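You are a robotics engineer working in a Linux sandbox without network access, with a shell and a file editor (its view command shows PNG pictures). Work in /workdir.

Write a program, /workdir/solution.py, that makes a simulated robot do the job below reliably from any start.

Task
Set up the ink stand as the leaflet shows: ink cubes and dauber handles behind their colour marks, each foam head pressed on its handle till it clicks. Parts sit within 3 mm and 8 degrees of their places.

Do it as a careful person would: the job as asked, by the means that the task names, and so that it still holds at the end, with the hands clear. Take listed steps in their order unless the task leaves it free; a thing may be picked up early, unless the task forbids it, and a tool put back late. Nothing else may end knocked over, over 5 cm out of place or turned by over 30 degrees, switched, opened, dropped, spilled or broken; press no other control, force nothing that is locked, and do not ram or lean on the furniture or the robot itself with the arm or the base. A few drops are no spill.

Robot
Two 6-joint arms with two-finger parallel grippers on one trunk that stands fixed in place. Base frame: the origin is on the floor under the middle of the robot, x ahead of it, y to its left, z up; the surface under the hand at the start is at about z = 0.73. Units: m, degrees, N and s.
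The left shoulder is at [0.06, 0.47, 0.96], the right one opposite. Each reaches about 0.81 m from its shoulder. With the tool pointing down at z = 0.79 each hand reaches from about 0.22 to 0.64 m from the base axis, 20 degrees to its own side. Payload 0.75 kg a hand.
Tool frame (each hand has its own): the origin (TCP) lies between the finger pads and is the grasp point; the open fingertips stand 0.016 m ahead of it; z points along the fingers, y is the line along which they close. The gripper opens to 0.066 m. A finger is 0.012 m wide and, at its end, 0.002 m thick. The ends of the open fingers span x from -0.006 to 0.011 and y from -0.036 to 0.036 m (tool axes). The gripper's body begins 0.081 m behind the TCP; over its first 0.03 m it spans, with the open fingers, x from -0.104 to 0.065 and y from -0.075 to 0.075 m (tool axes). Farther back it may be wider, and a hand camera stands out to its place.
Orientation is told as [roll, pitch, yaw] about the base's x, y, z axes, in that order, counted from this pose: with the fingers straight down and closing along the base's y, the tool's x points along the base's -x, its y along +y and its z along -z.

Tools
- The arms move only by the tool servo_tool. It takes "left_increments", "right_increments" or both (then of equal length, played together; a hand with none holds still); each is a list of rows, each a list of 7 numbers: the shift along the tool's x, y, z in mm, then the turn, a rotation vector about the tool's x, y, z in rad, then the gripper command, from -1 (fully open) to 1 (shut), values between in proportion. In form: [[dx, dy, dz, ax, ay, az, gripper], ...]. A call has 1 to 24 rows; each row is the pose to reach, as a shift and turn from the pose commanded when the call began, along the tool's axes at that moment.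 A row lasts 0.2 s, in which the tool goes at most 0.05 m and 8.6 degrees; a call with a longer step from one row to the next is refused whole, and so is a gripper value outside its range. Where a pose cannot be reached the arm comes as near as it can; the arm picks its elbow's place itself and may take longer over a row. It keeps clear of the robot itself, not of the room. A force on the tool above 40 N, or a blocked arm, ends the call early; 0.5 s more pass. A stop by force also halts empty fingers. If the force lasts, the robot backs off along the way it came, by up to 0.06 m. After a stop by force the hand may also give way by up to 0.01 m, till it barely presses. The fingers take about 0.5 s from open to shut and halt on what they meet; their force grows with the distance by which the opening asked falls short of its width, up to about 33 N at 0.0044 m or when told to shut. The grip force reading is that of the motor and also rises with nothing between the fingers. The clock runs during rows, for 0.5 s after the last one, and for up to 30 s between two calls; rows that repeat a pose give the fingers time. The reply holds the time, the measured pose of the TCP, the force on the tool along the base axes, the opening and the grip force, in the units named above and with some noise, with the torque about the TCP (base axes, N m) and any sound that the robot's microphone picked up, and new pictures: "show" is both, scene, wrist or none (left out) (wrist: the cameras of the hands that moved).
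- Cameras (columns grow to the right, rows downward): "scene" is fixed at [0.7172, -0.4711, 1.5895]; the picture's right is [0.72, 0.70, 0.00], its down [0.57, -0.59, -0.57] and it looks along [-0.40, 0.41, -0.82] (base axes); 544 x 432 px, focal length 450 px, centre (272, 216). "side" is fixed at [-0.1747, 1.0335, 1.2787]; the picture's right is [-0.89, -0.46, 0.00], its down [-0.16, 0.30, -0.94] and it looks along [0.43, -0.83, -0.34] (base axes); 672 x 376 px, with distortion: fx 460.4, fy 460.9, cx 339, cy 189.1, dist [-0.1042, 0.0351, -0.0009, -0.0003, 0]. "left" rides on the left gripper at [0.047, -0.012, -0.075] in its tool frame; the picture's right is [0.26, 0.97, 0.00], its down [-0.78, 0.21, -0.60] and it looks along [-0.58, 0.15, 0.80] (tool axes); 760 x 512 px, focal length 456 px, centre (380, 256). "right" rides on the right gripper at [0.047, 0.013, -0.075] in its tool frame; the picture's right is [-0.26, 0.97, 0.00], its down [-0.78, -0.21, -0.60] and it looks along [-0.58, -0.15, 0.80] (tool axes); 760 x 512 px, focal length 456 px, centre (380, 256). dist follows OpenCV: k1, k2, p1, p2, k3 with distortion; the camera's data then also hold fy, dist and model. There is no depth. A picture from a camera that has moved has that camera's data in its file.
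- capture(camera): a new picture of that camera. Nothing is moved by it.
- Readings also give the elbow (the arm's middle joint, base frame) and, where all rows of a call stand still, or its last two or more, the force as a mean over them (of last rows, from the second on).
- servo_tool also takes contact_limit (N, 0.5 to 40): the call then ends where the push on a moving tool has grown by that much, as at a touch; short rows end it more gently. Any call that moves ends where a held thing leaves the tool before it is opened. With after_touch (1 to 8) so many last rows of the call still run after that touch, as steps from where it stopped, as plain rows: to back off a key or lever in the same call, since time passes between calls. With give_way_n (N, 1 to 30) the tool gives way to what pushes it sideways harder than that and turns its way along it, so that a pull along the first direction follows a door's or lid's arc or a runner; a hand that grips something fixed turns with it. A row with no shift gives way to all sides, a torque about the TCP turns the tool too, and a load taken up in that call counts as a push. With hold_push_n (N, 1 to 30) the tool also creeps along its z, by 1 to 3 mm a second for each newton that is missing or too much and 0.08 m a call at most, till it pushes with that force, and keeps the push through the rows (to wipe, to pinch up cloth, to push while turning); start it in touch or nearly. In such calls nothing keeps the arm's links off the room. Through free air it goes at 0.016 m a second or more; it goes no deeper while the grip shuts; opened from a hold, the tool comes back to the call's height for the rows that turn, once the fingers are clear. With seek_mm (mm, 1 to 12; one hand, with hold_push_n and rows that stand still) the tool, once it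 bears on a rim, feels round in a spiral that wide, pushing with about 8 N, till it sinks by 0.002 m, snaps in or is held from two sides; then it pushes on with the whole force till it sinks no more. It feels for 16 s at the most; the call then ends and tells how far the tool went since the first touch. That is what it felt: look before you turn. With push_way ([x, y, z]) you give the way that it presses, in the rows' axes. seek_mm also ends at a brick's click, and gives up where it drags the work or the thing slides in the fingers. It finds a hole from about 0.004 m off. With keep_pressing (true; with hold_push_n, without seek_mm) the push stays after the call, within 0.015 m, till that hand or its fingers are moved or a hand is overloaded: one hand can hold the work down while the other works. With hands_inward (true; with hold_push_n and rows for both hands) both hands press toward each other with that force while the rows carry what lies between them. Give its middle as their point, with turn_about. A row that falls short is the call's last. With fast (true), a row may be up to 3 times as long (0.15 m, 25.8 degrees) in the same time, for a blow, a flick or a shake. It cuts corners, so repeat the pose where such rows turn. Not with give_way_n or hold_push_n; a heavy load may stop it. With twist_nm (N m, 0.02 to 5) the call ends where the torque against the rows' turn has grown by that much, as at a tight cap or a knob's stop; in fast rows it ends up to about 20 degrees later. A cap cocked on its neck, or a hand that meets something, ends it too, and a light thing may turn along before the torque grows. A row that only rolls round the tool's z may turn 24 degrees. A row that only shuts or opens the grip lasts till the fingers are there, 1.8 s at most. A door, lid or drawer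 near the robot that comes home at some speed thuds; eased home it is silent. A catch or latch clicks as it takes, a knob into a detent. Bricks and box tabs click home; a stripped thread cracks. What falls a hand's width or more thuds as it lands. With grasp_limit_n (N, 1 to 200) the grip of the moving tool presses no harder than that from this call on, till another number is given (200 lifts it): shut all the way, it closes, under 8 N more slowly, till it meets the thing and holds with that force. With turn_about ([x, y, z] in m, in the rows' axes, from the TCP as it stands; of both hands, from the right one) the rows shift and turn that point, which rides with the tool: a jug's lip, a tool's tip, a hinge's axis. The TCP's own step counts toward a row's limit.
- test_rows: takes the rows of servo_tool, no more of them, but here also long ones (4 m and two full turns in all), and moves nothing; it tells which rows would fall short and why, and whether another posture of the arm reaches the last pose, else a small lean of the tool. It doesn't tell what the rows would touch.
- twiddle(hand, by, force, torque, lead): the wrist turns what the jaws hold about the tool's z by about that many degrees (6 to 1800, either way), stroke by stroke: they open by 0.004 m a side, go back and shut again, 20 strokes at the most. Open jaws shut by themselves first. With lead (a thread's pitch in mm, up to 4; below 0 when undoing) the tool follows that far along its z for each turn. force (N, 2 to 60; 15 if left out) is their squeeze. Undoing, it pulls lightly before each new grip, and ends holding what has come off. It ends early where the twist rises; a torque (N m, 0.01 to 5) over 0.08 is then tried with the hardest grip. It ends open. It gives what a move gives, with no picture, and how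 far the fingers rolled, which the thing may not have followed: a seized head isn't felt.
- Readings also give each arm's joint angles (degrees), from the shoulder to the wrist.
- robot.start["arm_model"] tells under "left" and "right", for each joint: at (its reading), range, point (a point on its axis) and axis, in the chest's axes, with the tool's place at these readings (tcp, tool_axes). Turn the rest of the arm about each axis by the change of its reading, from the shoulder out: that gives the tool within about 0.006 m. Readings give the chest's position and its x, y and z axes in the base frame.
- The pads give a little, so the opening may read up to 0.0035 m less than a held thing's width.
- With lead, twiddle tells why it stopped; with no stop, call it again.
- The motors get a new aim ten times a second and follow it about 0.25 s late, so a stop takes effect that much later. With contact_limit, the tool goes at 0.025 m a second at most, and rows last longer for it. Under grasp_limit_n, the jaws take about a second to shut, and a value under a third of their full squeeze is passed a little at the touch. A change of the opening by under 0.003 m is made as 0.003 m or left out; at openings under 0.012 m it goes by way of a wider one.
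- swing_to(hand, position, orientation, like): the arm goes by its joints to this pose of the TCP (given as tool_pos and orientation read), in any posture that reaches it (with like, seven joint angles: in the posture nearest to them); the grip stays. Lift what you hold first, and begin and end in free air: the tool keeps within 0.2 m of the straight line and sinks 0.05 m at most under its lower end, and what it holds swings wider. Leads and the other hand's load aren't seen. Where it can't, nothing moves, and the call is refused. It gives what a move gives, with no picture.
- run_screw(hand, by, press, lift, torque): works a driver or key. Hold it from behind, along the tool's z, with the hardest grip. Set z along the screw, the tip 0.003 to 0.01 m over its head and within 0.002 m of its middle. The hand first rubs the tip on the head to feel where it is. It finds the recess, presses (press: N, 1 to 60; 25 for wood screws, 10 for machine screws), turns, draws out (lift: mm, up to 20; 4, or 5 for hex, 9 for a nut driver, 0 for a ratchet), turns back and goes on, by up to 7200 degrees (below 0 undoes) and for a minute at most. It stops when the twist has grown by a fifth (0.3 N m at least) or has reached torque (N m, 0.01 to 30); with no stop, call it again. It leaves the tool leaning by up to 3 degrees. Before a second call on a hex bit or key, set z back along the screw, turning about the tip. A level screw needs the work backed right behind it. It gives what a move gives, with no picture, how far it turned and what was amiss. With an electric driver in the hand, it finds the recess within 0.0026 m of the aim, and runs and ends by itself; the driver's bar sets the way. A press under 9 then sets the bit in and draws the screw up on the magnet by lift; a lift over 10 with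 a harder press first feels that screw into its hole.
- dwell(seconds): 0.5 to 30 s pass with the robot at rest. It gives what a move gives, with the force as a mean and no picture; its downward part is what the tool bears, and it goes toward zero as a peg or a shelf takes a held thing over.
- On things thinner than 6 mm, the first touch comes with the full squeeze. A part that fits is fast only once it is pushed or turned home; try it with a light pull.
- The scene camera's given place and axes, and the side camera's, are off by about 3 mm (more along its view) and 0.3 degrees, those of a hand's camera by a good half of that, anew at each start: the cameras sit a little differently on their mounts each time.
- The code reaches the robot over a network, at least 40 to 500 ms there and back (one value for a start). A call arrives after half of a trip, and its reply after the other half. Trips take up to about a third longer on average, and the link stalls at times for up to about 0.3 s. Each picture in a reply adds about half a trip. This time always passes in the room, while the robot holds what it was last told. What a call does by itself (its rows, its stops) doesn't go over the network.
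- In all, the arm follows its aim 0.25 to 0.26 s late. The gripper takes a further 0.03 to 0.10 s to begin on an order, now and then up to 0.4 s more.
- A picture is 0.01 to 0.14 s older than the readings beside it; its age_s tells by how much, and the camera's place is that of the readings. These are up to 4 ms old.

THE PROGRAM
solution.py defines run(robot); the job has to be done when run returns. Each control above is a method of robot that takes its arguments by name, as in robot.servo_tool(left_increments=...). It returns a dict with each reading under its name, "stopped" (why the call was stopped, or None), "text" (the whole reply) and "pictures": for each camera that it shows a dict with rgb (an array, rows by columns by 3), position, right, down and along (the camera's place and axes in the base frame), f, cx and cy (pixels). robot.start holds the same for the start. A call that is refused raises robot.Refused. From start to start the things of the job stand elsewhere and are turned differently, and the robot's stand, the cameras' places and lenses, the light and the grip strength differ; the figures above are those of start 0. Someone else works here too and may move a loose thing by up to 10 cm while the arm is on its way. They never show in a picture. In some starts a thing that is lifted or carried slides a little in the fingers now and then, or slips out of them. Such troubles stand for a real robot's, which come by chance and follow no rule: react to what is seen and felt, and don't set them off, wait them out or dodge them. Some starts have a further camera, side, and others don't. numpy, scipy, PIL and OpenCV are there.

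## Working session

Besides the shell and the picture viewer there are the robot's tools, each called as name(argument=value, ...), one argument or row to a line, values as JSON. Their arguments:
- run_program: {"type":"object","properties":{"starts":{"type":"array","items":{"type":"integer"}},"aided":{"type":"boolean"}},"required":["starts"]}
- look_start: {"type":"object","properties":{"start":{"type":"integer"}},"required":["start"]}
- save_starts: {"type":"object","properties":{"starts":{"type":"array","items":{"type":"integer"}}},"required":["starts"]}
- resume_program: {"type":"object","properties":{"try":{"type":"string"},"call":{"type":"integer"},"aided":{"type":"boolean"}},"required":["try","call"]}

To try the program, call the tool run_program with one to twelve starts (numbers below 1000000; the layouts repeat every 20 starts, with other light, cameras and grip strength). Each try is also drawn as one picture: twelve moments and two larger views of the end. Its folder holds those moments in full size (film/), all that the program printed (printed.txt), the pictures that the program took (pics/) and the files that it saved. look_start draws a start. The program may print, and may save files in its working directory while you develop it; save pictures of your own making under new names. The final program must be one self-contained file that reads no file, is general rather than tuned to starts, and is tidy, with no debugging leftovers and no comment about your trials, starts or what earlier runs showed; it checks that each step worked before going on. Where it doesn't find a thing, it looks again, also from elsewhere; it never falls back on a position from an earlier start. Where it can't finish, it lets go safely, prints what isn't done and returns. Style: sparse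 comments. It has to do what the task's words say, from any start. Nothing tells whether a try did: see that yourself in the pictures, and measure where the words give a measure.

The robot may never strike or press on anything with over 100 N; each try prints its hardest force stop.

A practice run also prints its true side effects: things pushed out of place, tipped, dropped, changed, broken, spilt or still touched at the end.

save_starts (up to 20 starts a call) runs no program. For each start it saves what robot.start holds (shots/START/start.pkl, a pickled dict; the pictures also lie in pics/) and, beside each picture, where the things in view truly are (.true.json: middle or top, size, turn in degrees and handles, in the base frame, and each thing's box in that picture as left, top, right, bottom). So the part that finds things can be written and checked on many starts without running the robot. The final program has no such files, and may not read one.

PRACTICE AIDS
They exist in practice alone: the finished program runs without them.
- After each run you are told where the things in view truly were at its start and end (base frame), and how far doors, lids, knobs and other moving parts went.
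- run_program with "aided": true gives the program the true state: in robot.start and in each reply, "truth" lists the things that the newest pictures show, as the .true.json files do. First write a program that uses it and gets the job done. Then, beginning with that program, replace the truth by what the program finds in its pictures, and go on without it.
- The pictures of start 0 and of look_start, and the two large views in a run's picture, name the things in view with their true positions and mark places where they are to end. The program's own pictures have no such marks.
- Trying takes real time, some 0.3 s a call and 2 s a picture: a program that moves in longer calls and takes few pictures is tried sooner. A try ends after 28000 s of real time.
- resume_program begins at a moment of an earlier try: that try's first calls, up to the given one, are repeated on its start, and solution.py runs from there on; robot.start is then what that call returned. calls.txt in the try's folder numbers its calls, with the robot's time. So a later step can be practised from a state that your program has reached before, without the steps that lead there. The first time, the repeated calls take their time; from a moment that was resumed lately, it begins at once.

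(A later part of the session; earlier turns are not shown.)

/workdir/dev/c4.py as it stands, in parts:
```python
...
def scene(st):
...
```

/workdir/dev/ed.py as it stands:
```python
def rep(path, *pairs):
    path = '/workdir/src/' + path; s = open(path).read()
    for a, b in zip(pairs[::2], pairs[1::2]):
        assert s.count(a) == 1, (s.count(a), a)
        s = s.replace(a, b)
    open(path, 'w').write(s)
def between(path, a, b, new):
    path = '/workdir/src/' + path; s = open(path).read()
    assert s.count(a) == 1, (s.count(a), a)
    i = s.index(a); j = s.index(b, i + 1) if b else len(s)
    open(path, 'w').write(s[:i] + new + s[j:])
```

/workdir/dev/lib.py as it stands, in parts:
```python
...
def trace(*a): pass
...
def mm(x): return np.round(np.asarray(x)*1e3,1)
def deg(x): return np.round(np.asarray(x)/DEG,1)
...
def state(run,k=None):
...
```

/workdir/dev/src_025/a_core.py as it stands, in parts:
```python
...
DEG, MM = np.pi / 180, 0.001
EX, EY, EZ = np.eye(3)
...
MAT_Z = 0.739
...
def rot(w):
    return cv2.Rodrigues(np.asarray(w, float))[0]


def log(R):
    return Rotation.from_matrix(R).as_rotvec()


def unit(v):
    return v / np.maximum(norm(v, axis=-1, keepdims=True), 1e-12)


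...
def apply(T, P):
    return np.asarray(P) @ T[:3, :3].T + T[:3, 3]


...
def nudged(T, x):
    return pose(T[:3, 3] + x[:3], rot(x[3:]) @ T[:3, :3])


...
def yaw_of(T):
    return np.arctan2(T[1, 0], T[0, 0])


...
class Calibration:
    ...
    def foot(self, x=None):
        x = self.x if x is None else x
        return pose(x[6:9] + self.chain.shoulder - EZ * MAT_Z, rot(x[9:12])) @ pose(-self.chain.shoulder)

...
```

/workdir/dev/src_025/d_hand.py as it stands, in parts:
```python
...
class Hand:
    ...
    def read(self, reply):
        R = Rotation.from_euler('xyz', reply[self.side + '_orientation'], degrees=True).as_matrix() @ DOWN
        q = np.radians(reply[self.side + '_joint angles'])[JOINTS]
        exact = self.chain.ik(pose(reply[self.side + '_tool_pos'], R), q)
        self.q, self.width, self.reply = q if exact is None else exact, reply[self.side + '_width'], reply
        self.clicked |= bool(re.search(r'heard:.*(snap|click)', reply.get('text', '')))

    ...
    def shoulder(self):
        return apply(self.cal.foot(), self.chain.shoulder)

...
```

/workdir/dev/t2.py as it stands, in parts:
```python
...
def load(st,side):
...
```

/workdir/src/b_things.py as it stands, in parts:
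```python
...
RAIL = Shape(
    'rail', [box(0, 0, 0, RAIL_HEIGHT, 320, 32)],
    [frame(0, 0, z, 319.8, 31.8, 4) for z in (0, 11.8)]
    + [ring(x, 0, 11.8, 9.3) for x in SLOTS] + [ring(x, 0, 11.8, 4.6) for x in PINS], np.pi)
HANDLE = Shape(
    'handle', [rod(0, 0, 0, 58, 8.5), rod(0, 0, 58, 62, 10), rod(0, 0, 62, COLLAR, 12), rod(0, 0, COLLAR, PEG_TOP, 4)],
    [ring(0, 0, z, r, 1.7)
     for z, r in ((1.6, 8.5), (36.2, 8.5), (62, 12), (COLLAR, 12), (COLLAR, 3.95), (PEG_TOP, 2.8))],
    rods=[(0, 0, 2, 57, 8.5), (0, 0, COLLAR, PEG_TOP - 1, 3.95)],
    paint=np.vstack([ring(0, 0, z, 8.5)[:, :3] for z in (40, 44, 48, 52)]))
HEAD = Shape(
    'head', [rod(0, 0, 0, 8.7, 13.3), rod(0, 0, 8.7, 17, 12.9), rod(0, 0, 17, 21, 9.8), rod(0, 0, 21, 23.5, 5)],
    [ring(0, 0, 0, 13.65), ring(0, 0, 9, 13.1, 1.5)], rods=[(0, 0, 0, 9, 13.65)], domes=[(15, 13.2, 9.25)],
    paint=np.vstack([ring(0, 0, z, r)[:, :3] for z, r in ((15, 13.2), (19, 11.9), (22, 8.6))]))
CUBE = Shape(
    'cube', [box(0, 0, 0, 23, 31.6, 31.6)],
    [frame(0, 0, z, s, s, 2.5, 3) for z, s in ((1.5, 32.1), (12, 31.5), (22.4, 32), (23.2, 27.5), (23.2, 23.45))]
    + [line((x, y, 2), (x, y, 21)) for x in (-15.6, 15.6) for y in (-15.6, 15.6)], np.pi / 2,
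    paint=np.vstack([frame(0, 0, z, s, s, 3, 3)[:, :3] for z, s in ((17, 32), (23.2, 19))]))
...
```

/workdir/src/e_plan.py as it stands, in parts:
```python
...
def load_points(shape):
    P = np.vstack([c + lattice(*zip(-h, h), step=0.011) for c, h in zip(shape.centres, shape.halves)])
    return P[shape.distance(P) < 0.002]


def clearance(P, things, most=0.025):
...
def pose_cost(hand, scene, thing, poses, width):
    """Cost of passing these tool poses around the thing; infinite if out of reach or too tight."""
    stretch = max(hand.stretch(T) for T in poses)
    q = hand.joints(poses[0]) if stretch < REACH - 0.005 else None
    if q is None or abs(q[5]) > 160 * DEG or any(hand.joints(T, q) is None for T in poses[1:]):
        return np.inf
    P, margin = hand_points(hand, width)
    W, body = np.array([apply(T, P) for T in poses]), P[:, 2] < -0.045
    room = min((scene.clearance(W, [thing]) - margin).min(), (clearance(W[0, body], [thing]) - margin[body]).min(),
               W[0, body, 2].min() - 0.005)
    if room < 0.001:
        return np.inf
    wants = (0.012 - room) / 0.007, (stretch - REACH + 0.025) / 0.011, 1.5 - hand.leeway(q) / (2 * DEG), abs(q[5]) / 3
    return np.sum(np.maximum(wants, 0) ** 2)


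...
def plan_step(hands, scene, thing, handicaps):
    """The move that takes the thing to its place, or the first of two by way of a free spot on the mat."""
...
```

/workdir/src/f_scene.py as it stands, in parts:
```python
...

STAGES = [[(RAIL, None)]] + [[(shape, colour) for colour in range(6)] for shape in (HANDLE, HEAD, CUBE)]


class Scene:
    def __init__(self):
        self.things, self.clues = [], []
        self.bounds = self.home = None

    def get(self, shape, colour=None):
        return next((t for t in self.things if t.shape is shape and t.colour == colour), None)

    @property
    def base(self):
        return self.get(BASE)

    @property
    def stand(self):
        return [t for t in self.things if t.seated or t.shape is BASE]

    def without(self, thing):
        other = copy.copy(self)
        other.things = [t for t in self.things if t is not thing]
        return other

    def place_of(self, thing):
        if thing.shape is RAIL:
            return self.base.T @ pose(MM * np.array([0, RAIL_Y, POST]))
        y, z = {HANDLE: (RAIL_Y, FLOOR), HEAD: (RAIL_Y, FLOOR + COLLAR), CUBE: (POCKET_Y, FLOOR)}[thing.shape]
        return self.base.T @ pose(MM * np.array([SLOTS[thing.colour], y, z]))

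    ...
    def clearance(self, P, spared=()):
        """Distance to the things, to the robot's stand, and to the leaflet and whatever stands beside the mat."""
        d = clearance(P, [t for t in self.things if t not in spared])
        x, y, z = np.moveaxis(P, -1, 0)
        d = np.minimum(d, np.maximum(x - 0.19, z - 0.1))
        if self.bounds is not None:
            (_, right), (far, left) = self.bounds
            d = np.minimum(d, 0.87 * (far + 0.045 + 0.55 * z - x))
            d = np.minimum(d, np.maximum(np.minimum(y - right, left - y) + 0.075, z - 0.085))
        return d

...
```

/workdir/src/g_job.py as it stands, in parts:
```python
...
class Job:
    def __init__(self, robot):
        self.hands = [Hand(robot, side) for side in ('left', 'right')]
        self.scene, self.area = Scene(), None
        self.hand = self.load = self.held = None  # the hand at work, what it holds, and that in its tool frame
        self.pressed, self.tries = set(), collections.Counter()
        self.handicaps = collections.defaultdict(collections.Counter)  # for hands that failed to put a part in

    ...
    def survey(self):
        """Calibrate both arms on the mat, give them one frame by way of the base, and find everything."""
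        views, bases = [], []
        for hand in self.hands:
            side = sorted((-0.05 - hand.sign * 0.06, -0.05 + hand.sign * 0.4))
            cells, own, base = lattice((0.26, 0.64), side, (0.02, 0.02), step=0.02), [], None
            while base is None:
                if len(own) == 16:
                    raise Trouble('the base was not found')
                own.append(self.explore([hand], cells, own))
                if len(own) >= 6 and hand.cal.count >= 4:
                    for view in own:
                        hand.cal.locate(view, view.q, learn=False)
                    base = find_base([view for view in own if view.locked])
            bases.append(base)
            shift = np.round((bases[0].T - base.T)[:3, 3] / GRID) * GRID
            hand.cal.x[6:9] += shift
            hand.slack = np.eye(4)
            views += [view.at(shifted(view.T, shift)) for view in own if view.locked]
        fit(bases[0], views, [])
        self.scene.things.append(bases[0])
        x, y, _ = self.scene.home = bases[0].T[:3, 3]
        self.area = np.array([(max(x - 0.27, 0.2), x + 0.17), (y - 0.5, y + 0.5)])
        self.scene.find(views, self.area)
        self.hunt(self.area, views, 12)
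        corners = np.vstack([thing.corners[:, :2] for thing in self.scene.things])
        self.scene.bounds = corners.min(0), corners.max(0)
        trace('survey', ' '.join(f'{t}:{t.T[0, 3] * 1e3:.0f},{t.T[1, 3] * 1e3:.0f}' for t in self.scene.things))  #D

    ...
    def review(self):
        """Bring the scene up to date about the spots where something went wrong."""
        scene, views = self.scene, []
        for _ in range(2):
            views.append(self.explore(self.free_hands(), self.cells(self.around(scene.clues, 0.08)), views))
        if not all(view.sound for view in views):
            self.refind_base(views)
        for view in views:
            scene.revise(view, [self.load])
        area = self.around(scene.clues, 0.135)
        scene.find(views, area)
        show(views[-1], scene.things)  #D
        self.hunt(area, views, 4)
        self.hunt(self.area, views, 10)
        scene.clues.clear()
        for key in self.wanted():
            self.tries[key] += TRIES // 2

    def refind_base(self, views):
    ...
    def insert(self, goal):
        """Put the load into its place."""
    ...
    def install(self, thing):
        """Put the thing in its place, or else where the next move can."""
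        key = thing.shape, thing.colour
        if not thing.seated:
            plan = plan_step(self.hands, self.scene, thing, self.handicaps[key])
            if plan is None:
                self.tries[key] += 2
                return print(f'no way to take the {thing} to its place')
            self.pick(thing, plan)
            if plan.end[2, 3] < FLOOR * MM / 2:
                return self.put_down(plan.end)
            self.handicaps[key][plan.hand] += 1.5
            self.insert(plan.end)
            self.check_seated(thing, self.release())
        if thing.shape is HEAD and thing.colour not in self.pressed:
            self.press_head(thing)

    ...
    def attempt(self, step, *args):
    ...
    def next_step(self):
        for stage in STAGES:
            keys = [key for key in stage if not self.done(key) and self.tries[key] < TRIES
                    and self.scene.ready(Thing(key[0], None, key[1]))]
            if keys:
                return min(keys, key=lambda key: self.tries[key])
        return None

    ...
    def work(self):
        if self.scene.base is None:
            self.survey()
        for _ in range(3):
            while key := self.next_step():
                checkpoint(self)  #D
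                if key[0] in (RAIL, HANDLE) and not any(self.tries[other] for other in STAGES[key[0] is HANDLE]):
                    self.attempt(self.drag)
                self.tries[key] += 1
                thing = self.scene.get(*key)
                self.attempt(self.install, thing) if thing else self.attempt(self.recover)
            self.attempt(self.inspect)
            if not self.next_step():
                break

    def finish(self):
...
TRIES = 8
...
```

View /workdir/v/a.png

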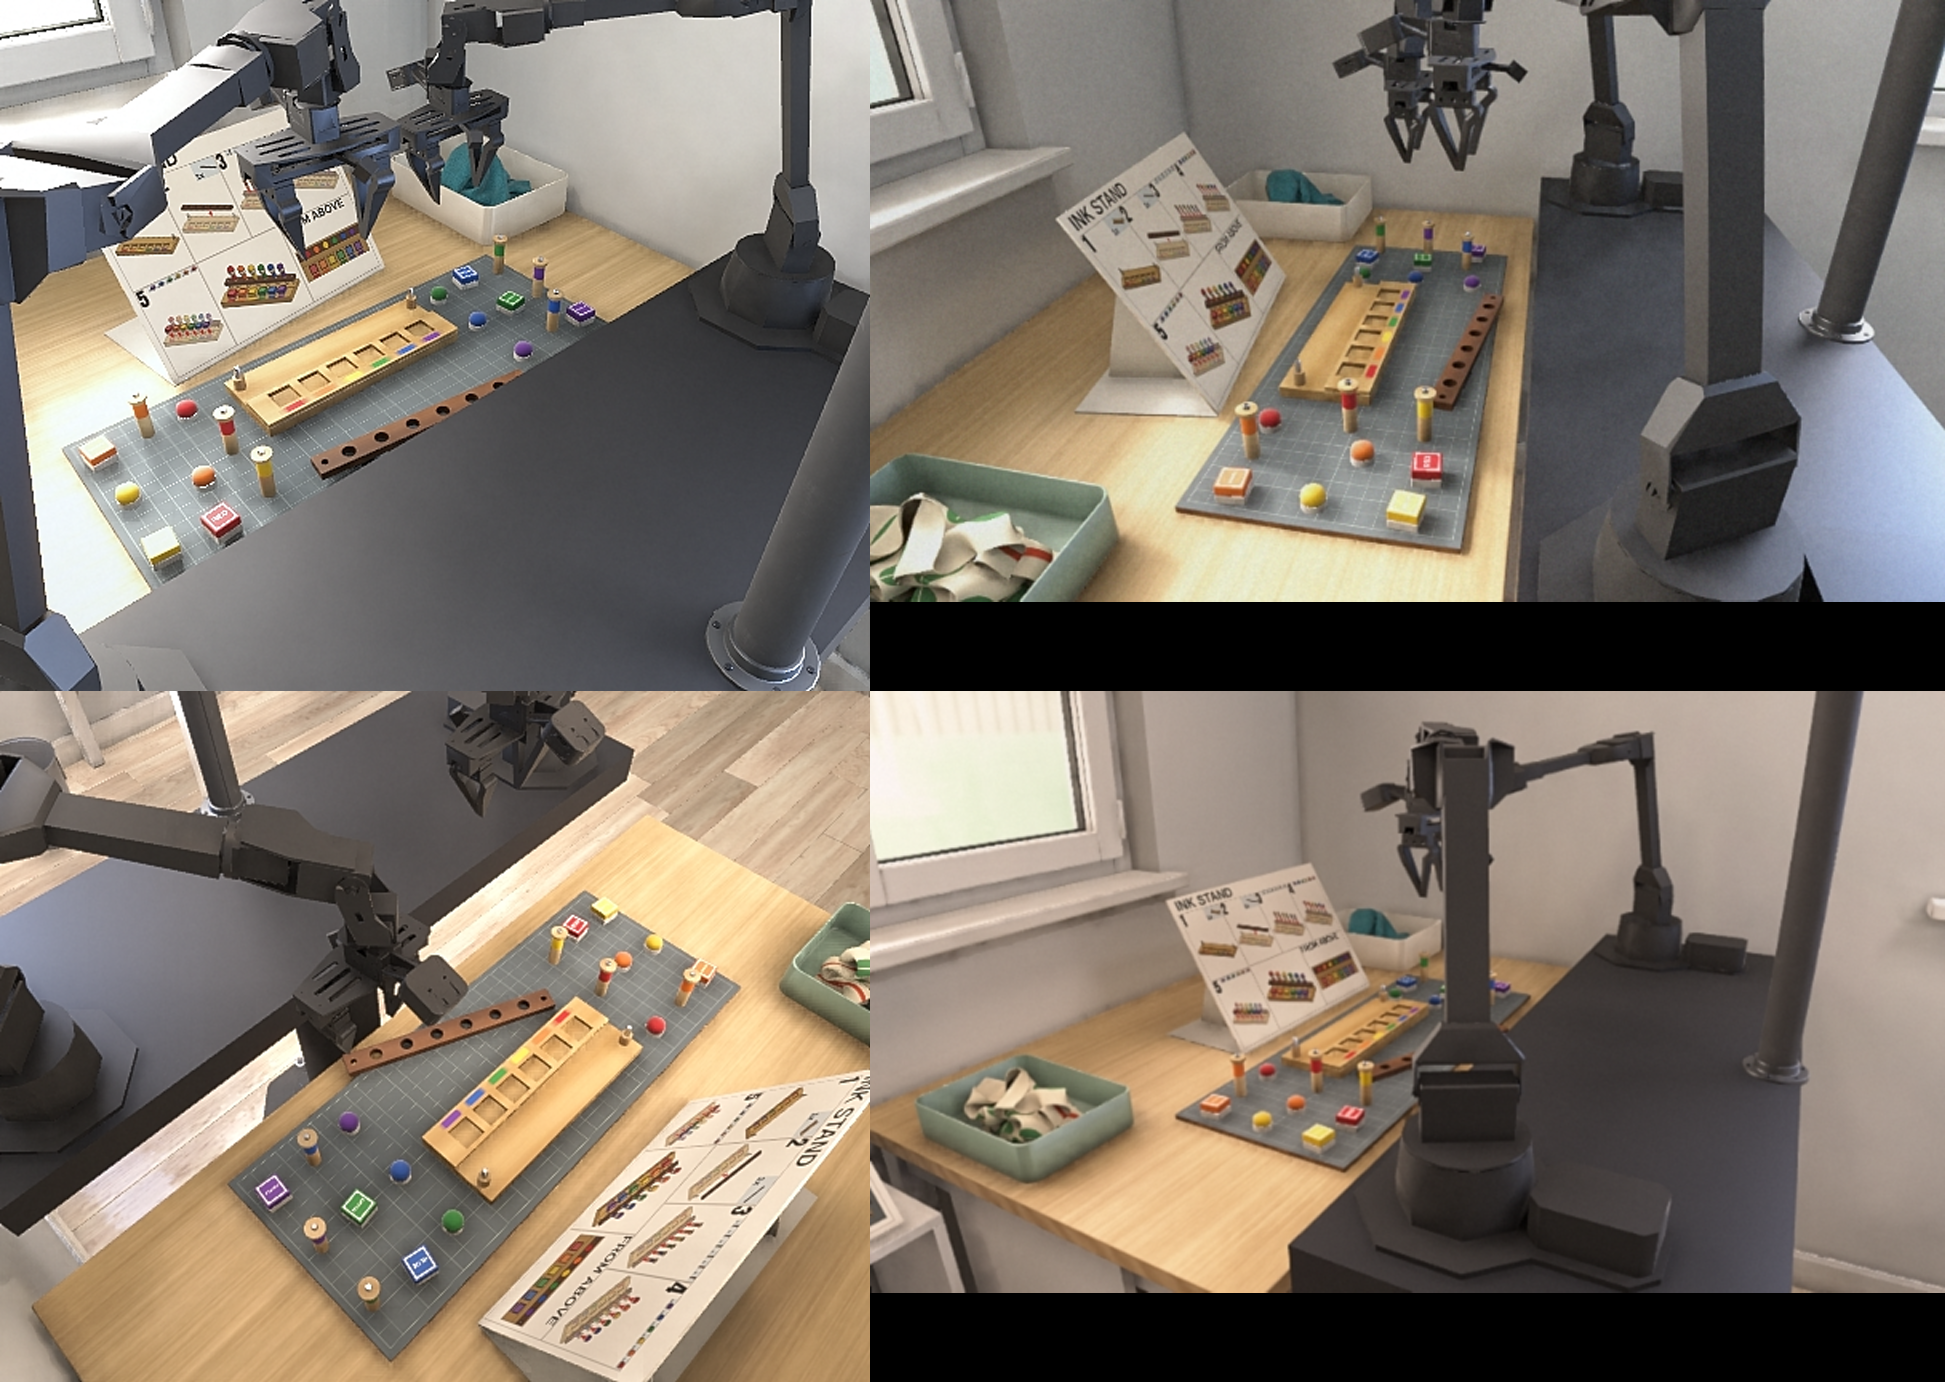

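```bash
cd /workdir && cat > dev/s9.py <<'E'
exec(open('/workdir/dev/lib.py').read())
def rays(s,c,pts):
    j=json.load(open(f'shots/{s}/pics/000_{c}.json')); 
    K=np.array([[j['f'],0,j['cx']],[0,j.get('fy',j['f']),j['cy']],[0,0,1]],float); d=np.array(j.get('dist',[0]*5),float)
    n=cv2.undistortPoints(np.array(pts,float).reshape(-1,1,2)/1.6,K,d).reshape(-1,2)
    R=np.array([j['right'],j['down'],j['along']]).T
    return [(np.array(j['position']),R@np.r_[p,1]) for p in n]
for name,rs in (('18',rays(18,'scene',[(160,580),(700,268)])+rays(18,'side',[(670,178),(646,600)])),('0',rays(0,'scene',[(15,513),(633,61)])+rays(0,'side',[(420,550),(736,245)]))):
    A=np.array([unit(np.array([d[2],-d[0]])) for p,d in rs]); b=np.array([a@p[[0,2]] for a,(p,d) in zip(A,rs)])
    x=np.linalg.lstsq(A,b,rcond=None)[0]; print(name,x,A@x-b, [(p+d*(0.833-p[2])/d[2]) for p,d in rs])
job=state('026_start14078'); S=job.scene
for h in job.hands: print(h, mm(h.shoulder), mm(h.chain.shoulder), deg(log(h.cal.foot()[:3,:3])), mm(h.chain.points[0]))
rail=S.get(RAIL); print(mm(rail.T[:3,3]),deg(yaw_of(rail.T)), S.bounds)
for r in sorted(glob.glob('runs/02[56]*')):
    job=state(r[5:]); print(r[5:], [mm(h.shoulder-h.chain.shoulder+EZ*MAT_Z) for h in job.hands], [deg(log(h.cal.foot()[:3,:3]))[2] for h in job.hands], mm(job.scene.base.T[:2,3]))
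E
python dev/s9.py
```

```text
18 [0.181 0.835] [ 0.002 -0.002  0.002 -0.002] [array([0.185, 0.351, 0.833]), array([ 0.18 , -0.488,  0.833]), array([ 0.183, -0.598,  0.833]), array([0.179, 0.481, 0.833])]
0 [0.176 0.838] [ 0.002 -0.002  0.002 -0.002] [array([ 0.175, -0.578,  0.833]), array([0.17 , 0.588, 0.833]), array([0.183, 0.593, 0.833]), array([ 0.178, -0.606,  0.833])]
left hand [ 33.  490.5 219.1] [ 60.  470.  960.2] [ 0.1 -0.1 -0. ] [ 60.  470.  912.2]
right hand [  37.3 -446.2  220.5] [  60.  -470.   960.2] [-0.1 -0.   0.9] [  60.  -470.   912.1]
[242.3 -10.7  -0. ] 82.1 (array([ 0.204, -0.356]), array([0.48 , 0.359]))
025_start10074 [array([28.6, 17.7, -0. ]), array([35.7, 18.6, -2.8])] [np.float64(-1.3), np.float64(-0.6)] [510.4   0.4]
025_start1053 [array([ 1.9, -9.5, -1.1]), array([-4.7, -9.4, -1.3])] [np.float64(-0.8), np.float64(-0.2)] [430.3 -39.8]
025_start11075 [array([ 6.7,  7. , -0.4]), array([-24. ,   9.8,  -0.7])] [np.float64(-0.8), np.float64(0.0)] [510.3 -39.7]
025_start12076 [array([-20.8, -10.1,  -1.4]), array([-19.3, -11.7,  -0.8])] [np.float64(-0.1), np.float64(-0.6)] [410.3 -39.6]
025_start2060 [array([18.7, -1.5,  1.1]), array([ 6.4,  3.4, -0.9])] [np.float64(-0.6), np.float64(1.5)] [490.2 -19.7]
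025_start3062 [array([ 0.5, -9.2, -1. ]), array([ -4.7, -11.5,  -0.7])] [np.float64(0.6), np.float64(0.1)] [430.4 -39.7]
025_start4066 [array([15.4, -3. ,  0.5]), array([8.8, 0.7, 1.2])] [np.float64(-1.1), np.float64(1.1)] [490.1 -19.8]
025_start5068 [array([ 4. , -2.4, -1.2]), array([-5.8,  3.3,  0.7])] [np.float64(-0.6), np.float64(1.3)] [530.1 -19.6]
025_start6069 [array([12.2, -3.9, -1.2]), array([-0.8, -7.2,  1.4])] [np.float64(-0.2), np.float64(-1.0)] [430.1 -79.7]
025_start7070 [array([ 8.1, -8.8, -2.5]), array([ 15.4, -10.8,  -0.9])] [np.float64(0.2), np.float64(-0.4)] [490.3 -79.7]
025_start8071 [array([-2.2,  0.7, -1.5]), array([ 2.8,  2.1, -2.8])] [np.float64(0.3), np.float64(0.5)] [530.3 -19.8]
025_start9072 [array([-2.6, -4.3,  0.9]), array([-4.2,  0.8, -1. ])] [np.float64(-1.2), np.float64(-0.2)] [ 470.3 -119.5]
026_start13077 [array([12.9,  7.2, -0.3]), array([-3.3, 11.3, -0.6])] [np.float64(-2.4), np.float64(-1.6)] [470.  -39.8]
026_start14078 [array([-27. ,  20.5,  -2.1]), array([-22.7,  23.8,  -0.7])] [np.float64(-0.0), np.float64(0.9)] [410.2   0.4]
026_start15079 [array([12.5, 24. , -0.4]), array([ 8.9, 18.1, -1.7])] [np.float64(-0.2), np.float64(-1.9)] [490.2 -19.7]
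026_start16060 [array([-1.2, -1.3,  0.7]), array([-13.9,   2.9,  -0.9])] [np.float64(-0.6), np.float64(1.6)] [470.2 -19.7]
026_start17061 [array([ 9.2, 18.2,  2. ]), array([ 4.3, 23.5,  2.9])] [np.float64(-0.5), np.float64(1.2)] [590.3 -99.8]
026_start18062 [array([ 1.5, 11.4, -0. ]), array([-3.8,  9. ,  0.5])] [np.float64(0.5), np.float64(0.1)] [430.2 -19.7]
026_start19063 [array([ 4.3, 13.5, -0.4]), array([-7.7, 12. , -0.4])] [np.float64(-2.1), np.float64(-2.0)] [407.6 -24.7]
026_start20064 [array([ 1.3, -4.2, -3.7]), array([-20.1,  -5. ,  -2. ])] [np.float64(-0.7), np.float64(-0.3)] [ 510.4 -139.5]
026_start21065 [array([-1.7,  0.3, -2.4]), array([ 1.9, -3.2,  2.3])] [np.float64(0.9), np.float64(-0.4)] [530.4 -19.9]
026_start22066 [array([-4.5, -3. , -0.1]), array([-9. ,  1.7, -1. ])] [np.float64(-1.0), np.float64(1.1)] [470.2 -19.7]
026_start23067 [array([ 8.8, -1.2,  0.6]), array([ 0. , -2.9,  0.2])] [np.float64(-0.4), np.float64(0.4)] [590.3 -19.7]
026_start24068 [array([ 4.5, -2.3, -0.1]), array([-4.8,  3.7, -0.8])] [np.float64(-0.5), np.float64(1.4)] [530.4 -19.7]
```

```bash
cd /workdir && grep -h "PLAN rail" runs/02[0-6]*/trace.txt /dev/null | cut -c11-100 | awk '{print $3,$5,$7,$8,$9,$10,$11}' | sort | uniq -c | sort -rn | head -70 | awk '{printf "%s; ", $0} END {print ""}' | tr -s ' '; for s in 18 38 58; do grep -H "PLAN rail" runs/02*_start$s/trace.txt; done
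```

```text
 5 right 0.44 8.0 [-24.1 0. 19.9] 56.0; 4 right 0.48 8.0 [-24.1 0. 19.9] 56.0; 3 right 1.32 15.0 [-50.6 0. 20.8] 56.0; 3 right 0.43 8.0 [-24.1 0. 19.9] 56.0; 3 right 0.1 0.0 [ 2.5 0. 18.5]; 2 right 3.87 26.0 [-77.8 0. 21.7] 56.0; 2 right 1.57 15.0 [-50.6 0. 20.8] 56.0; 2 right 1.52 15.0 [-50.6 0. 20.8] 56.0; 2 right 0.82 8.0 [-24.1 0. 19.9] 56.0; 2 right 0.15 0.0 [ 2.5 0. 18.5]; 2 right 0.11 0.0 [ 2.5 0. 18.5]; 2 left 3.97 15.0 [-100.6 0. 20.8] 56.0; 1 right 7.61 30.0 [-103.6 0. 21.9] 56.0; 1 right 6.96 30.0 [-103.6 0. 21.9] 56.0; 1 right 5.94 26.0 [-102.8 0. 21.7] 56.0; 1 right 3.97 26.0 [-77.8 0. 21.7] 56.0; 1 right 3.17 21.0 [-76.8 0. 21.4] 56.0; 1 right 3.08 21.0 [-76.8 0. 21.4] 56.0; 1 right 2.95 21.0 [-76.8 0. 21.4] 56.0; 1 right 2.84 21.0 [-76.8 0. 21.4] 56.0; 1 right 2.83 21.0 [-76.8 0. 21.4] 56.0; 1 right 2.82 21.0 [-76.8 0. 21.4] 56.0; 1 right 2.65 26.0 [-52.8 0. 21.7] 56.0; 1 right 2.55 21.0 [-51.8 0. 21.4] 56.0; 1 right 2.53 21.0 [-51.8 0. 21.4] 56.0; 1 right 2.46 21.0 [-51.8 0. 21.4] 56.0; 1 right 2.36 21.0 [-51.8 0. 21.4] 56.0; 1 right 2.2 21.0 [-51.8 0. 21.4] 56.0; 1 right 2.04 21.0 [-51.8 0. 21.4] 56.0; 1 right 2.02 21.0 [-51.8 0. 21.4] 56.0; 1 right 1.44 15.0 [-50.6 0. 20.8] 56.0; 1 right 1.38 15.0 [-25.6 0. 20.8] 56.0; 1 right 1.33 15.0 [-50.6 0. 20.8] 56.0; 1 right 1.31 8.0 [-24.1 0. 19.9] 56.0; 1 right 1.31 15.0 [-25.6 0. 20.8] 56.0; 1 right 1.29 8.0 [-24.1 0. 19.9] 56.0; 1 right 1.19 8.0 [ 0.9 0. 19.9]; 1 right 1.05 15.0 [-25.6 0. 20.8] 56.0; 1 right 1.04 15.0 [-25.6 0. 20.8] 56.0; 1 right 0.93 15.0 [-25.6 0. 20.8] 56.0; 1 right 0.87 8.0 [-24.1 0. 19.9] 56.0; 1 right 0.86 8.0 [-24.1 0. 19.9] 56.0; 1 right 0.83 8.0 [-24.1 0. 19.9] 56.0; 1 right 0.8 8.0 [-24.1 0. 19.9] 56.0; 1 right 0.6 8.0 [-24.1 0. 19.9] 56.0; 1 right 0.58 8.0 [-24.1 0.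 19.9] 56.0; 1 right 0.41 8.0 [ 0.9 0. 19.9]; 1 right 0.37 8.0 [ 0.9 0. 19.9]; 1 right 0.14 0.0 [ 2.5 0. 18.5]; 1 right 0.12 0.0 [ 2.5 0. 18.5]; 
runs/021_start38/trace.txt:  33   79 PLAN rail left hand 3.97 tilt 15.0 [-100.6    0.    20.8] 56.0 to [466.2 -19.9  36. ]
runs/023_start58/trace.txt:  28  114 PLAN rail left hand 3.97 tilt 15.0 [-100.6    0.    20.8] 56.0 to [466.1 -19.7  36. ]grep: runs/02*_start18/trace.txt: No such file or directory
```

```bash
cd /workdir && cat > /tmp/e.py <<'E'
import sys; sys.path.insert(0,'/workdir/dev')
from ed import *
rep('f_scene.py',
"""STAGES = [[(RAIL, None)]] + [[(shape, colour) for colour in range(6)] for shape in (HANDLE, HEAD, CUBE)]
""","""STAGES = [[(RAIL, None)]] + [[(shape, colour) for colour in range(6)] for shape in (HANDLE, HEAD, CUBE)]
SHELF = np.array([0.122, 0, -0.124])  # front edge of the trunk's top, from the shoulders
""",
"""    def __init__(self):
        self.things, self.clues = [], []
        self.bounds = self.home = None
""","""    def __init__(self, hands):
        self.hands, self.things, self.clues = hands, [], []
        self.bounds = self.home = None
        self.caution = 1.0
""",
"""    def without(self, thing):
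""","""    @property
    def shelf(self):
        return np.mean([hand.shoulder for hand in self.hands], 0) + SHELF

    def without(self, thing):
""",
"""        \"\"\"Distance to the things, to the robot's stand, and to the leaflet and whatever stands beside the mat.\"\"\"""",
"""        \"\"\"Distance to the things, to the robot's trunk, and to the leaflet and whatever stands beside the mat.\"\"\"""",
"""        d = np.minimum(d, np.maximum(x - 0.19, z - 0.1))
""","""        d = np.minimum(d, (P - self.shelf)[..., ::2].max(-1))
""")
E
python /tmp/e.py; python - <<'E'
import re
s=open('/workdir/src/d_hand.py').read()
print(s.count('shoulder'))
E
```

```text
6
```

```bash
cd /workdir && cat > /tmp/e.py <<'E'
import sys; sys.path.insert(0,'/workdir/dev')
from ed import *
rep('f_scene.py',
"""        self.caution = 1.0
""","""        self.caution = 1.0  # share of the usual room that the hand keeps
""",
"""    def place_of(self, thing):
""","""    def cramped(self):
        other = copy.copy(self)
        other.caution = 0.0
        return other

    def place_of(self, thing):
""")
rep('e_plan.py',
"""    W, body = np.array([apply(T, P) for T in poses]), P[:, 2] < -0.045
""","""    W, body, margin = np.array([apply(T, P) for T in poses]), P[:, 2] < -0.045, margin * scene.caution
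""")
rep('g_job.py',
"Scene(), None","Scene(self.hands), None",
"(max(x - 0.27, 0.2), x + 0.17)","(max(x - 0.27, self.scene.shelf[0] + 0.01), x + 0.17)",
"""            plan = plan_step(self.hands, self.scene, thing, self.handicaps[key])
""","""            plan = (plan_step(self.hands, self.scene, thing, self.handicaps[key])
                    or plan_step(self.hands, self.scene.cramped(), thing, self.handicaps[key]))
""",
"""                self.tries[key] += 2
                return print(f'no way""","""                self.tries[key] += TRIES // 2
                return print(f'no way""",
"""            self.attempt(self.inspect)
            if not self.next_step():
""","""            self.attempt(self.inspect)
            self.tries &= collections.Counter(dict.fromkeys(self.tries, TRIES - 3))
            if not self.next_step():
""")
E
python /tmp/e.py; ./build.sh; sed -i 's/^    return U(open(f.{d}\/state{k}.pkl.,.rb.)).load()$/    job=U(open(f"{d}\/state{k}.pkl","rb")).load(); job.scene.hands=job.hands; job.scene.caution=1.0; return job/' dev/lib.py; tail -2 dev/lib.py
cat > dev/s10.py <<'E'
exec(open('/workdir/dev/lib.py').read())
np.set_printoptions(legacy='1.25')
job=state('026_start14078'); S=job.scene; rail=S.get(RAIL); T0=rail.T
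print(S.shelf)
for dx,turn in ((0,0),(-0.008,0),(-0.016,0),(0,8),(-0.01,8),(-0.03,8)):
    rail.T=nudged(T0,np.r_[dx,0,0,0,0,turn*DEG]); t=time.time()
    for sc in (S,S.cramped()):
        p=plan_step(job.hands,sc,rail,{})
        print(dx,turn,sc.caution,p and (str(p.hand),round(p.cost,1),deg(np.arcsin(p.grasp[0,2])),mm(p.grasp[:3,3]),mm(p.end[:3,3])),round(time.time()-t))
        if p: break
E
python dev/s10.py
```

```text
            return SHAPES[n] if kind=='shape' else None if kind=='robot' else globals()[n]
    job=U(open(f"{d}/state{k}.pkl","rb")).load(); job.scene.hands=job.hands; job.scene.caution=1.0; return job
[0.157 0.022 0.096]
0 0 1.0 ('left hand', 1.3, 15.0, array([-50.6,   0. ,  20.8]), array([446.2,   0.5,  36. ])) 0
-0.008 0 1.0 ('left hand', 2.4, 15.0, array([-50.6,   0. ,  20.8]), array([446.2,   0.5,  36. ])) 1
-0.016 0 1.0 ('left hand', 4.3, 15.0, array([-75.6,   0. ,  20.8]), array([446.2,   0.5,  36. ])) 13
0 8 1.0 ('right hand', 1.3, 8.0, array([-24.1,   0. ,  19.9]), array([446.2,   0.5,  36. ])) 0
-0.01 8 1.0 None 40
-0.01 8 0.0 ('right hand', 2.9, 0.0, array([-47.5,   0. ,  18.5]), array([446.2,   0.5,  36. ])) 41
-0.03 8 1.0 None 38
-0.03 8 0.0 ('right hand', 3.1, 0.0, array([-47.5,   0. ,  18.5]), array([446.2,   0.5,  36. ])) 42
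```

```bash
cd /workdir && cat > /tmp/e.py <<'E'
import sys; sys.path.insert(0,'/workdir/dev')
from ed import *
rep('f_scene.py',
"""    @property
    def shelf(self):
        return np.mean([hand.shoulder for hand in self.hands], 0) + SHELF

""","",
"SHELF = np.array([0.122, 0, -0.124])  # front edge of the trunk's top, from the shoulders\n",
"TRUNK_AHEAD, TRUNK_BELOW = 0.122, 0.124  # the trunk's upper front edge, from the shoulders\n",
"""        d = np.minimum(d, (P - self.shelf)[..., ::2].max(-1))
""","""        a, b = (hand.shoulder for hand in self.hands)
        ahead = (P - a) @ unit(np.cross(a - b, EZ))
        d = np.minimum(d, np.maximum(ahead - TRUNK_AHEAD, z - (a[2] + b[2]) / 2 + TRUNK_BELOW))
""")
rep('g_job.py',
"""        self.area = np.array([(max(x - 0.27, self.scene.shelf[0] + 0.01), x + 0.17), (y - 0.5, y + 0.5)])
""","""        near = min(hand.shoulder[0] for hand in self.hands) + TRUNK_AHEAD + 0.02
        self.area = np.array([(max(x - 0.27, near), x + 0.17), (y - 0.5, y + 0.5)])
""",
"""            self.tries &= collections.Counter(dict.fromkeys(self.tries, TRIES - 3))
""","""            for key in self.tries:
                self.tries[key] = min(self.tries[key], TRIES - 3)
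""")
E
python /tmp/e.py; ./build.sh; sed -i 's/^print(S.shelf)//' dev/s10.py; python dev/s10.py | head -4; python dev/d2.py 026_start14078 026_start19063 026_start18062 026_start13077 025_start12076 025_start6069 025_start1053
```

```text
0 0 1.0 ('left hand', 1.3, 15.0, array([-50.6,   0. ,  20.8]), array([446.2,   0.5,  36. ])) 0
-0.008 0 1.0 ('left hand', 2.4, 15.0, array([-50.6,   0. ,  20.8]), array([446.2,   0.5,  36. ])) 1
-0.016 0 1.0 ('left hand', 4.2, 15.0, array([-75.6,   0. ,  20.8]), array([446.2,   0.5,  36. ])) 12
0 8 1.0 ('right hand', 1.4, 8.0, array([-24.1,   0. ,  19.9]), array([446.2,   0.5,  36. ])) 0
78 5s . | . . . . . . | . . . . . . | . . . . . .
63 43s . | [.]. . . . . . | [.]. l2.5/t26/575 . . . . | [.]r2.5/t0/504 [.]r2.5/t0/532 [.]r2.5/t0/562 r3.8/t8/574 [.]l2.3/t0/568 [.]l2.3/t0/561
62 5s . | . . . . . . | . . . . . . | . . . . . .
77 6s . | . . l2.2/t26/583 . . . | . . l2.9/t26/580 . . . | . . [.]. . . .
76 5s . | . . . . . . | . . . . . . | . . . . . .
69 8s . | . . . . . . | . . l2.7/t26/575 . . . | . . [.]. . . .
53 5s . | . . . . . . | . . . . . . | . . . . . .
```

```bash
cd /workdir && cat > dev/m1.py <<'E'
exec(open('/workdir/dev/lib.py').read())
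np.set_printoptions(legacy='1.25')
import re
for d in sorted(glob.glob('runs/02[012356]*')):
    L=open(d+'/trace.txt').read().split('\n')
    for l in L:
        if 'TROUBLE' in l and ('where it was' in l or 'moved' in l):
            k=int(l[:4]); ks=sorted(int(f.split('state')[-1][:-4]) for f in glob.glob(d+'/state*.pkl'))
            try:
                a=state(d[5:],k); b=state(d[5:],min(x for x in ks if x>k))
            except Exception as e: print(d,l,e); continue
            out=[]
            for t in a.scene.things:
                u=b.scene.get(t.shape,t.colour)
                if u is not None and not u.seated and norm(u.T[:2,3]-t.T[:2,3])>0.004:
                    B=inv(a.scene.base.T); near=clearance(u.T[None,:3,3]+EZ*0.008,[x for x in b.scene.things if x is not u],0.1)
                    out.append(f'{t} {mm(t.T[:2,3]).astype(int)}->{mm(u.T[:2,3]).astype(int)} d={norm(u.T[:2,3]-t.T[:2,3])*1e3:.0f} nearest {mm(near)} bounds {mm(np.array(a.scene.bounds)).astype(int).ravel()}')
            print(d[5:],k,out or l[10:])
E
python dev/m1.py
```

```text
020_start24 194 ['red head [576  76]->[548 122] d=54 nearest [59.7] bounds [ 344 -496  595  218]']
020_start28 341 ['red cube [379 255]->[401 161] d=97 nearest [72.1] bounds [ 361 -375  600  338]']
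021_start31 349 ['orange cube [594 319]->[542 272] d=70 nearest [100.] bounds [ 381 -375  620  338]']
021_start35 400 ['green cube [ 438 -337]->[339 -73] d=283 nearest [45.5] bounds [ 321 -415  560  298]']
021_start36 397 ['green cube [ 358 -317]->[ 349 -368] d=52 nearest [63.7] bounds [ 241 -397  494  318]']
021_start39 188 ['red head [559 171]->[567 232] d=62 nearest [74.4] bounds [ 321 -375  574  338]']
022_start41 480 ['purple cube [ 434 -438]->[ 459 -385] d=59 nearest [100.] bounds [ 414 -458  664  258]']
022_start48 206 ['red head [581 187]->[589 252] d=66 nearest [52.6] bounds [ 361 -375  600  338]']
023_start53 345 TROUBLE the orange cube is not where it was
023_start57 31 ['rail [311 -35]->[330 -59] d=30 nearest [80.] bounds [ 267 -395  540  318]']
023_start64 243 ['yellow head [467 198]->[427 106] d=101 nearest [49.5] bounds [ 344 -495  593  218]']
025_start3062 423 ['purple cube [ 288 -378]->[ 388 -374] d=100 nearest [100.] bounds [ 261 -395  500  318]']
025_start8071 348 ['red cube [379 255]->[387 201] d=55 nearest [98.5] bounds [ 361 -375  600  338]']
026_start18062 321 ['red cube [279 255]->[305 187] d=74 nearest [80.1] bounds [ 261 -376  500  338]']
026_start19063 191 ['red head [481 187]->[513 115] d=79 nearest [57.8] bounds [ 261 -375  500  338]']
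026_start21065 441 ['green cube [ 478 -297]->[ 461 -221] d=78 nearest [26.2] bounds [ 361 -375  600  338]']
```

```bash
cd /workdir && cat > dev/m2.py <<'E'
exec(open('/workdir/dev/lib.py').read())
np.set_printoptions(legacy='1.25')
rng=np.random.default_rng(1)
runs=[d[5:] for d in sorted(glob.glob('runs/02[56]*'))]
order=[(RAIL,None)]+list(itertools.product((HANDLE,HEAD,CUBE),range(6)))
for n in range(420):
    run=runs[n%len(runs)]; ks=sorted(int(f.split('state')[-1][:-4]) for f in glob.glob(f'runs/{run}/state*.pkl'))
    job=state(run,int(rng.choice(ks)) if rng.random()>0.15 else ks[0]); S=job.scene; key=job.next_step(); t=key and S.get(*key)
    if not t or t.seated: continue
    low,high=S.bounds; T0=t.T
    for _ in range(300):
        d=rot(EZ*rng.uniform(0,7))@EX*rng.uniform(0.03,0.1); T=nudged(T0,np.r_[d,0,0,rng.uniform(-1,1)*(0.3 if t.shape is RAIL else 3)])
        W=apply(T,load_points(t.shape))
        if (W[:,:2]>low-0.012).all() and (W[:,:2]<high+0.012).all() and clearance(W,S.without(t).things).min()>0.008: break
    else: continue
    t.T=T; t0=time.time(); steps=[]
    for _ in range(3):
        p=plan_step(job.hands,S,t,{}); c=''
        if p is None: p=plan_step(job.hands,S.cramped(),t,{}); c='cramped'
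        steps.append(p and (c,round(p.cost,1)))
        if p is None or p.end[2,3]>0.001: break
        t.T=p.end
    bad=None in steps or len(steps)>2 or any(s[0] or s[1]>9 for s in steps)
    print('BAD' if bad else 'ok',run,t,mm(T[:2,3]),int(deg(yaw_of(T))),steps,round(time.time()-t0),'near',mm(clearance(W,S.without(t).things).min()),flush=True)
E
nohup python dev/m2.py > v/m2.txt 2>&1 &
```

```text
(no output)
```

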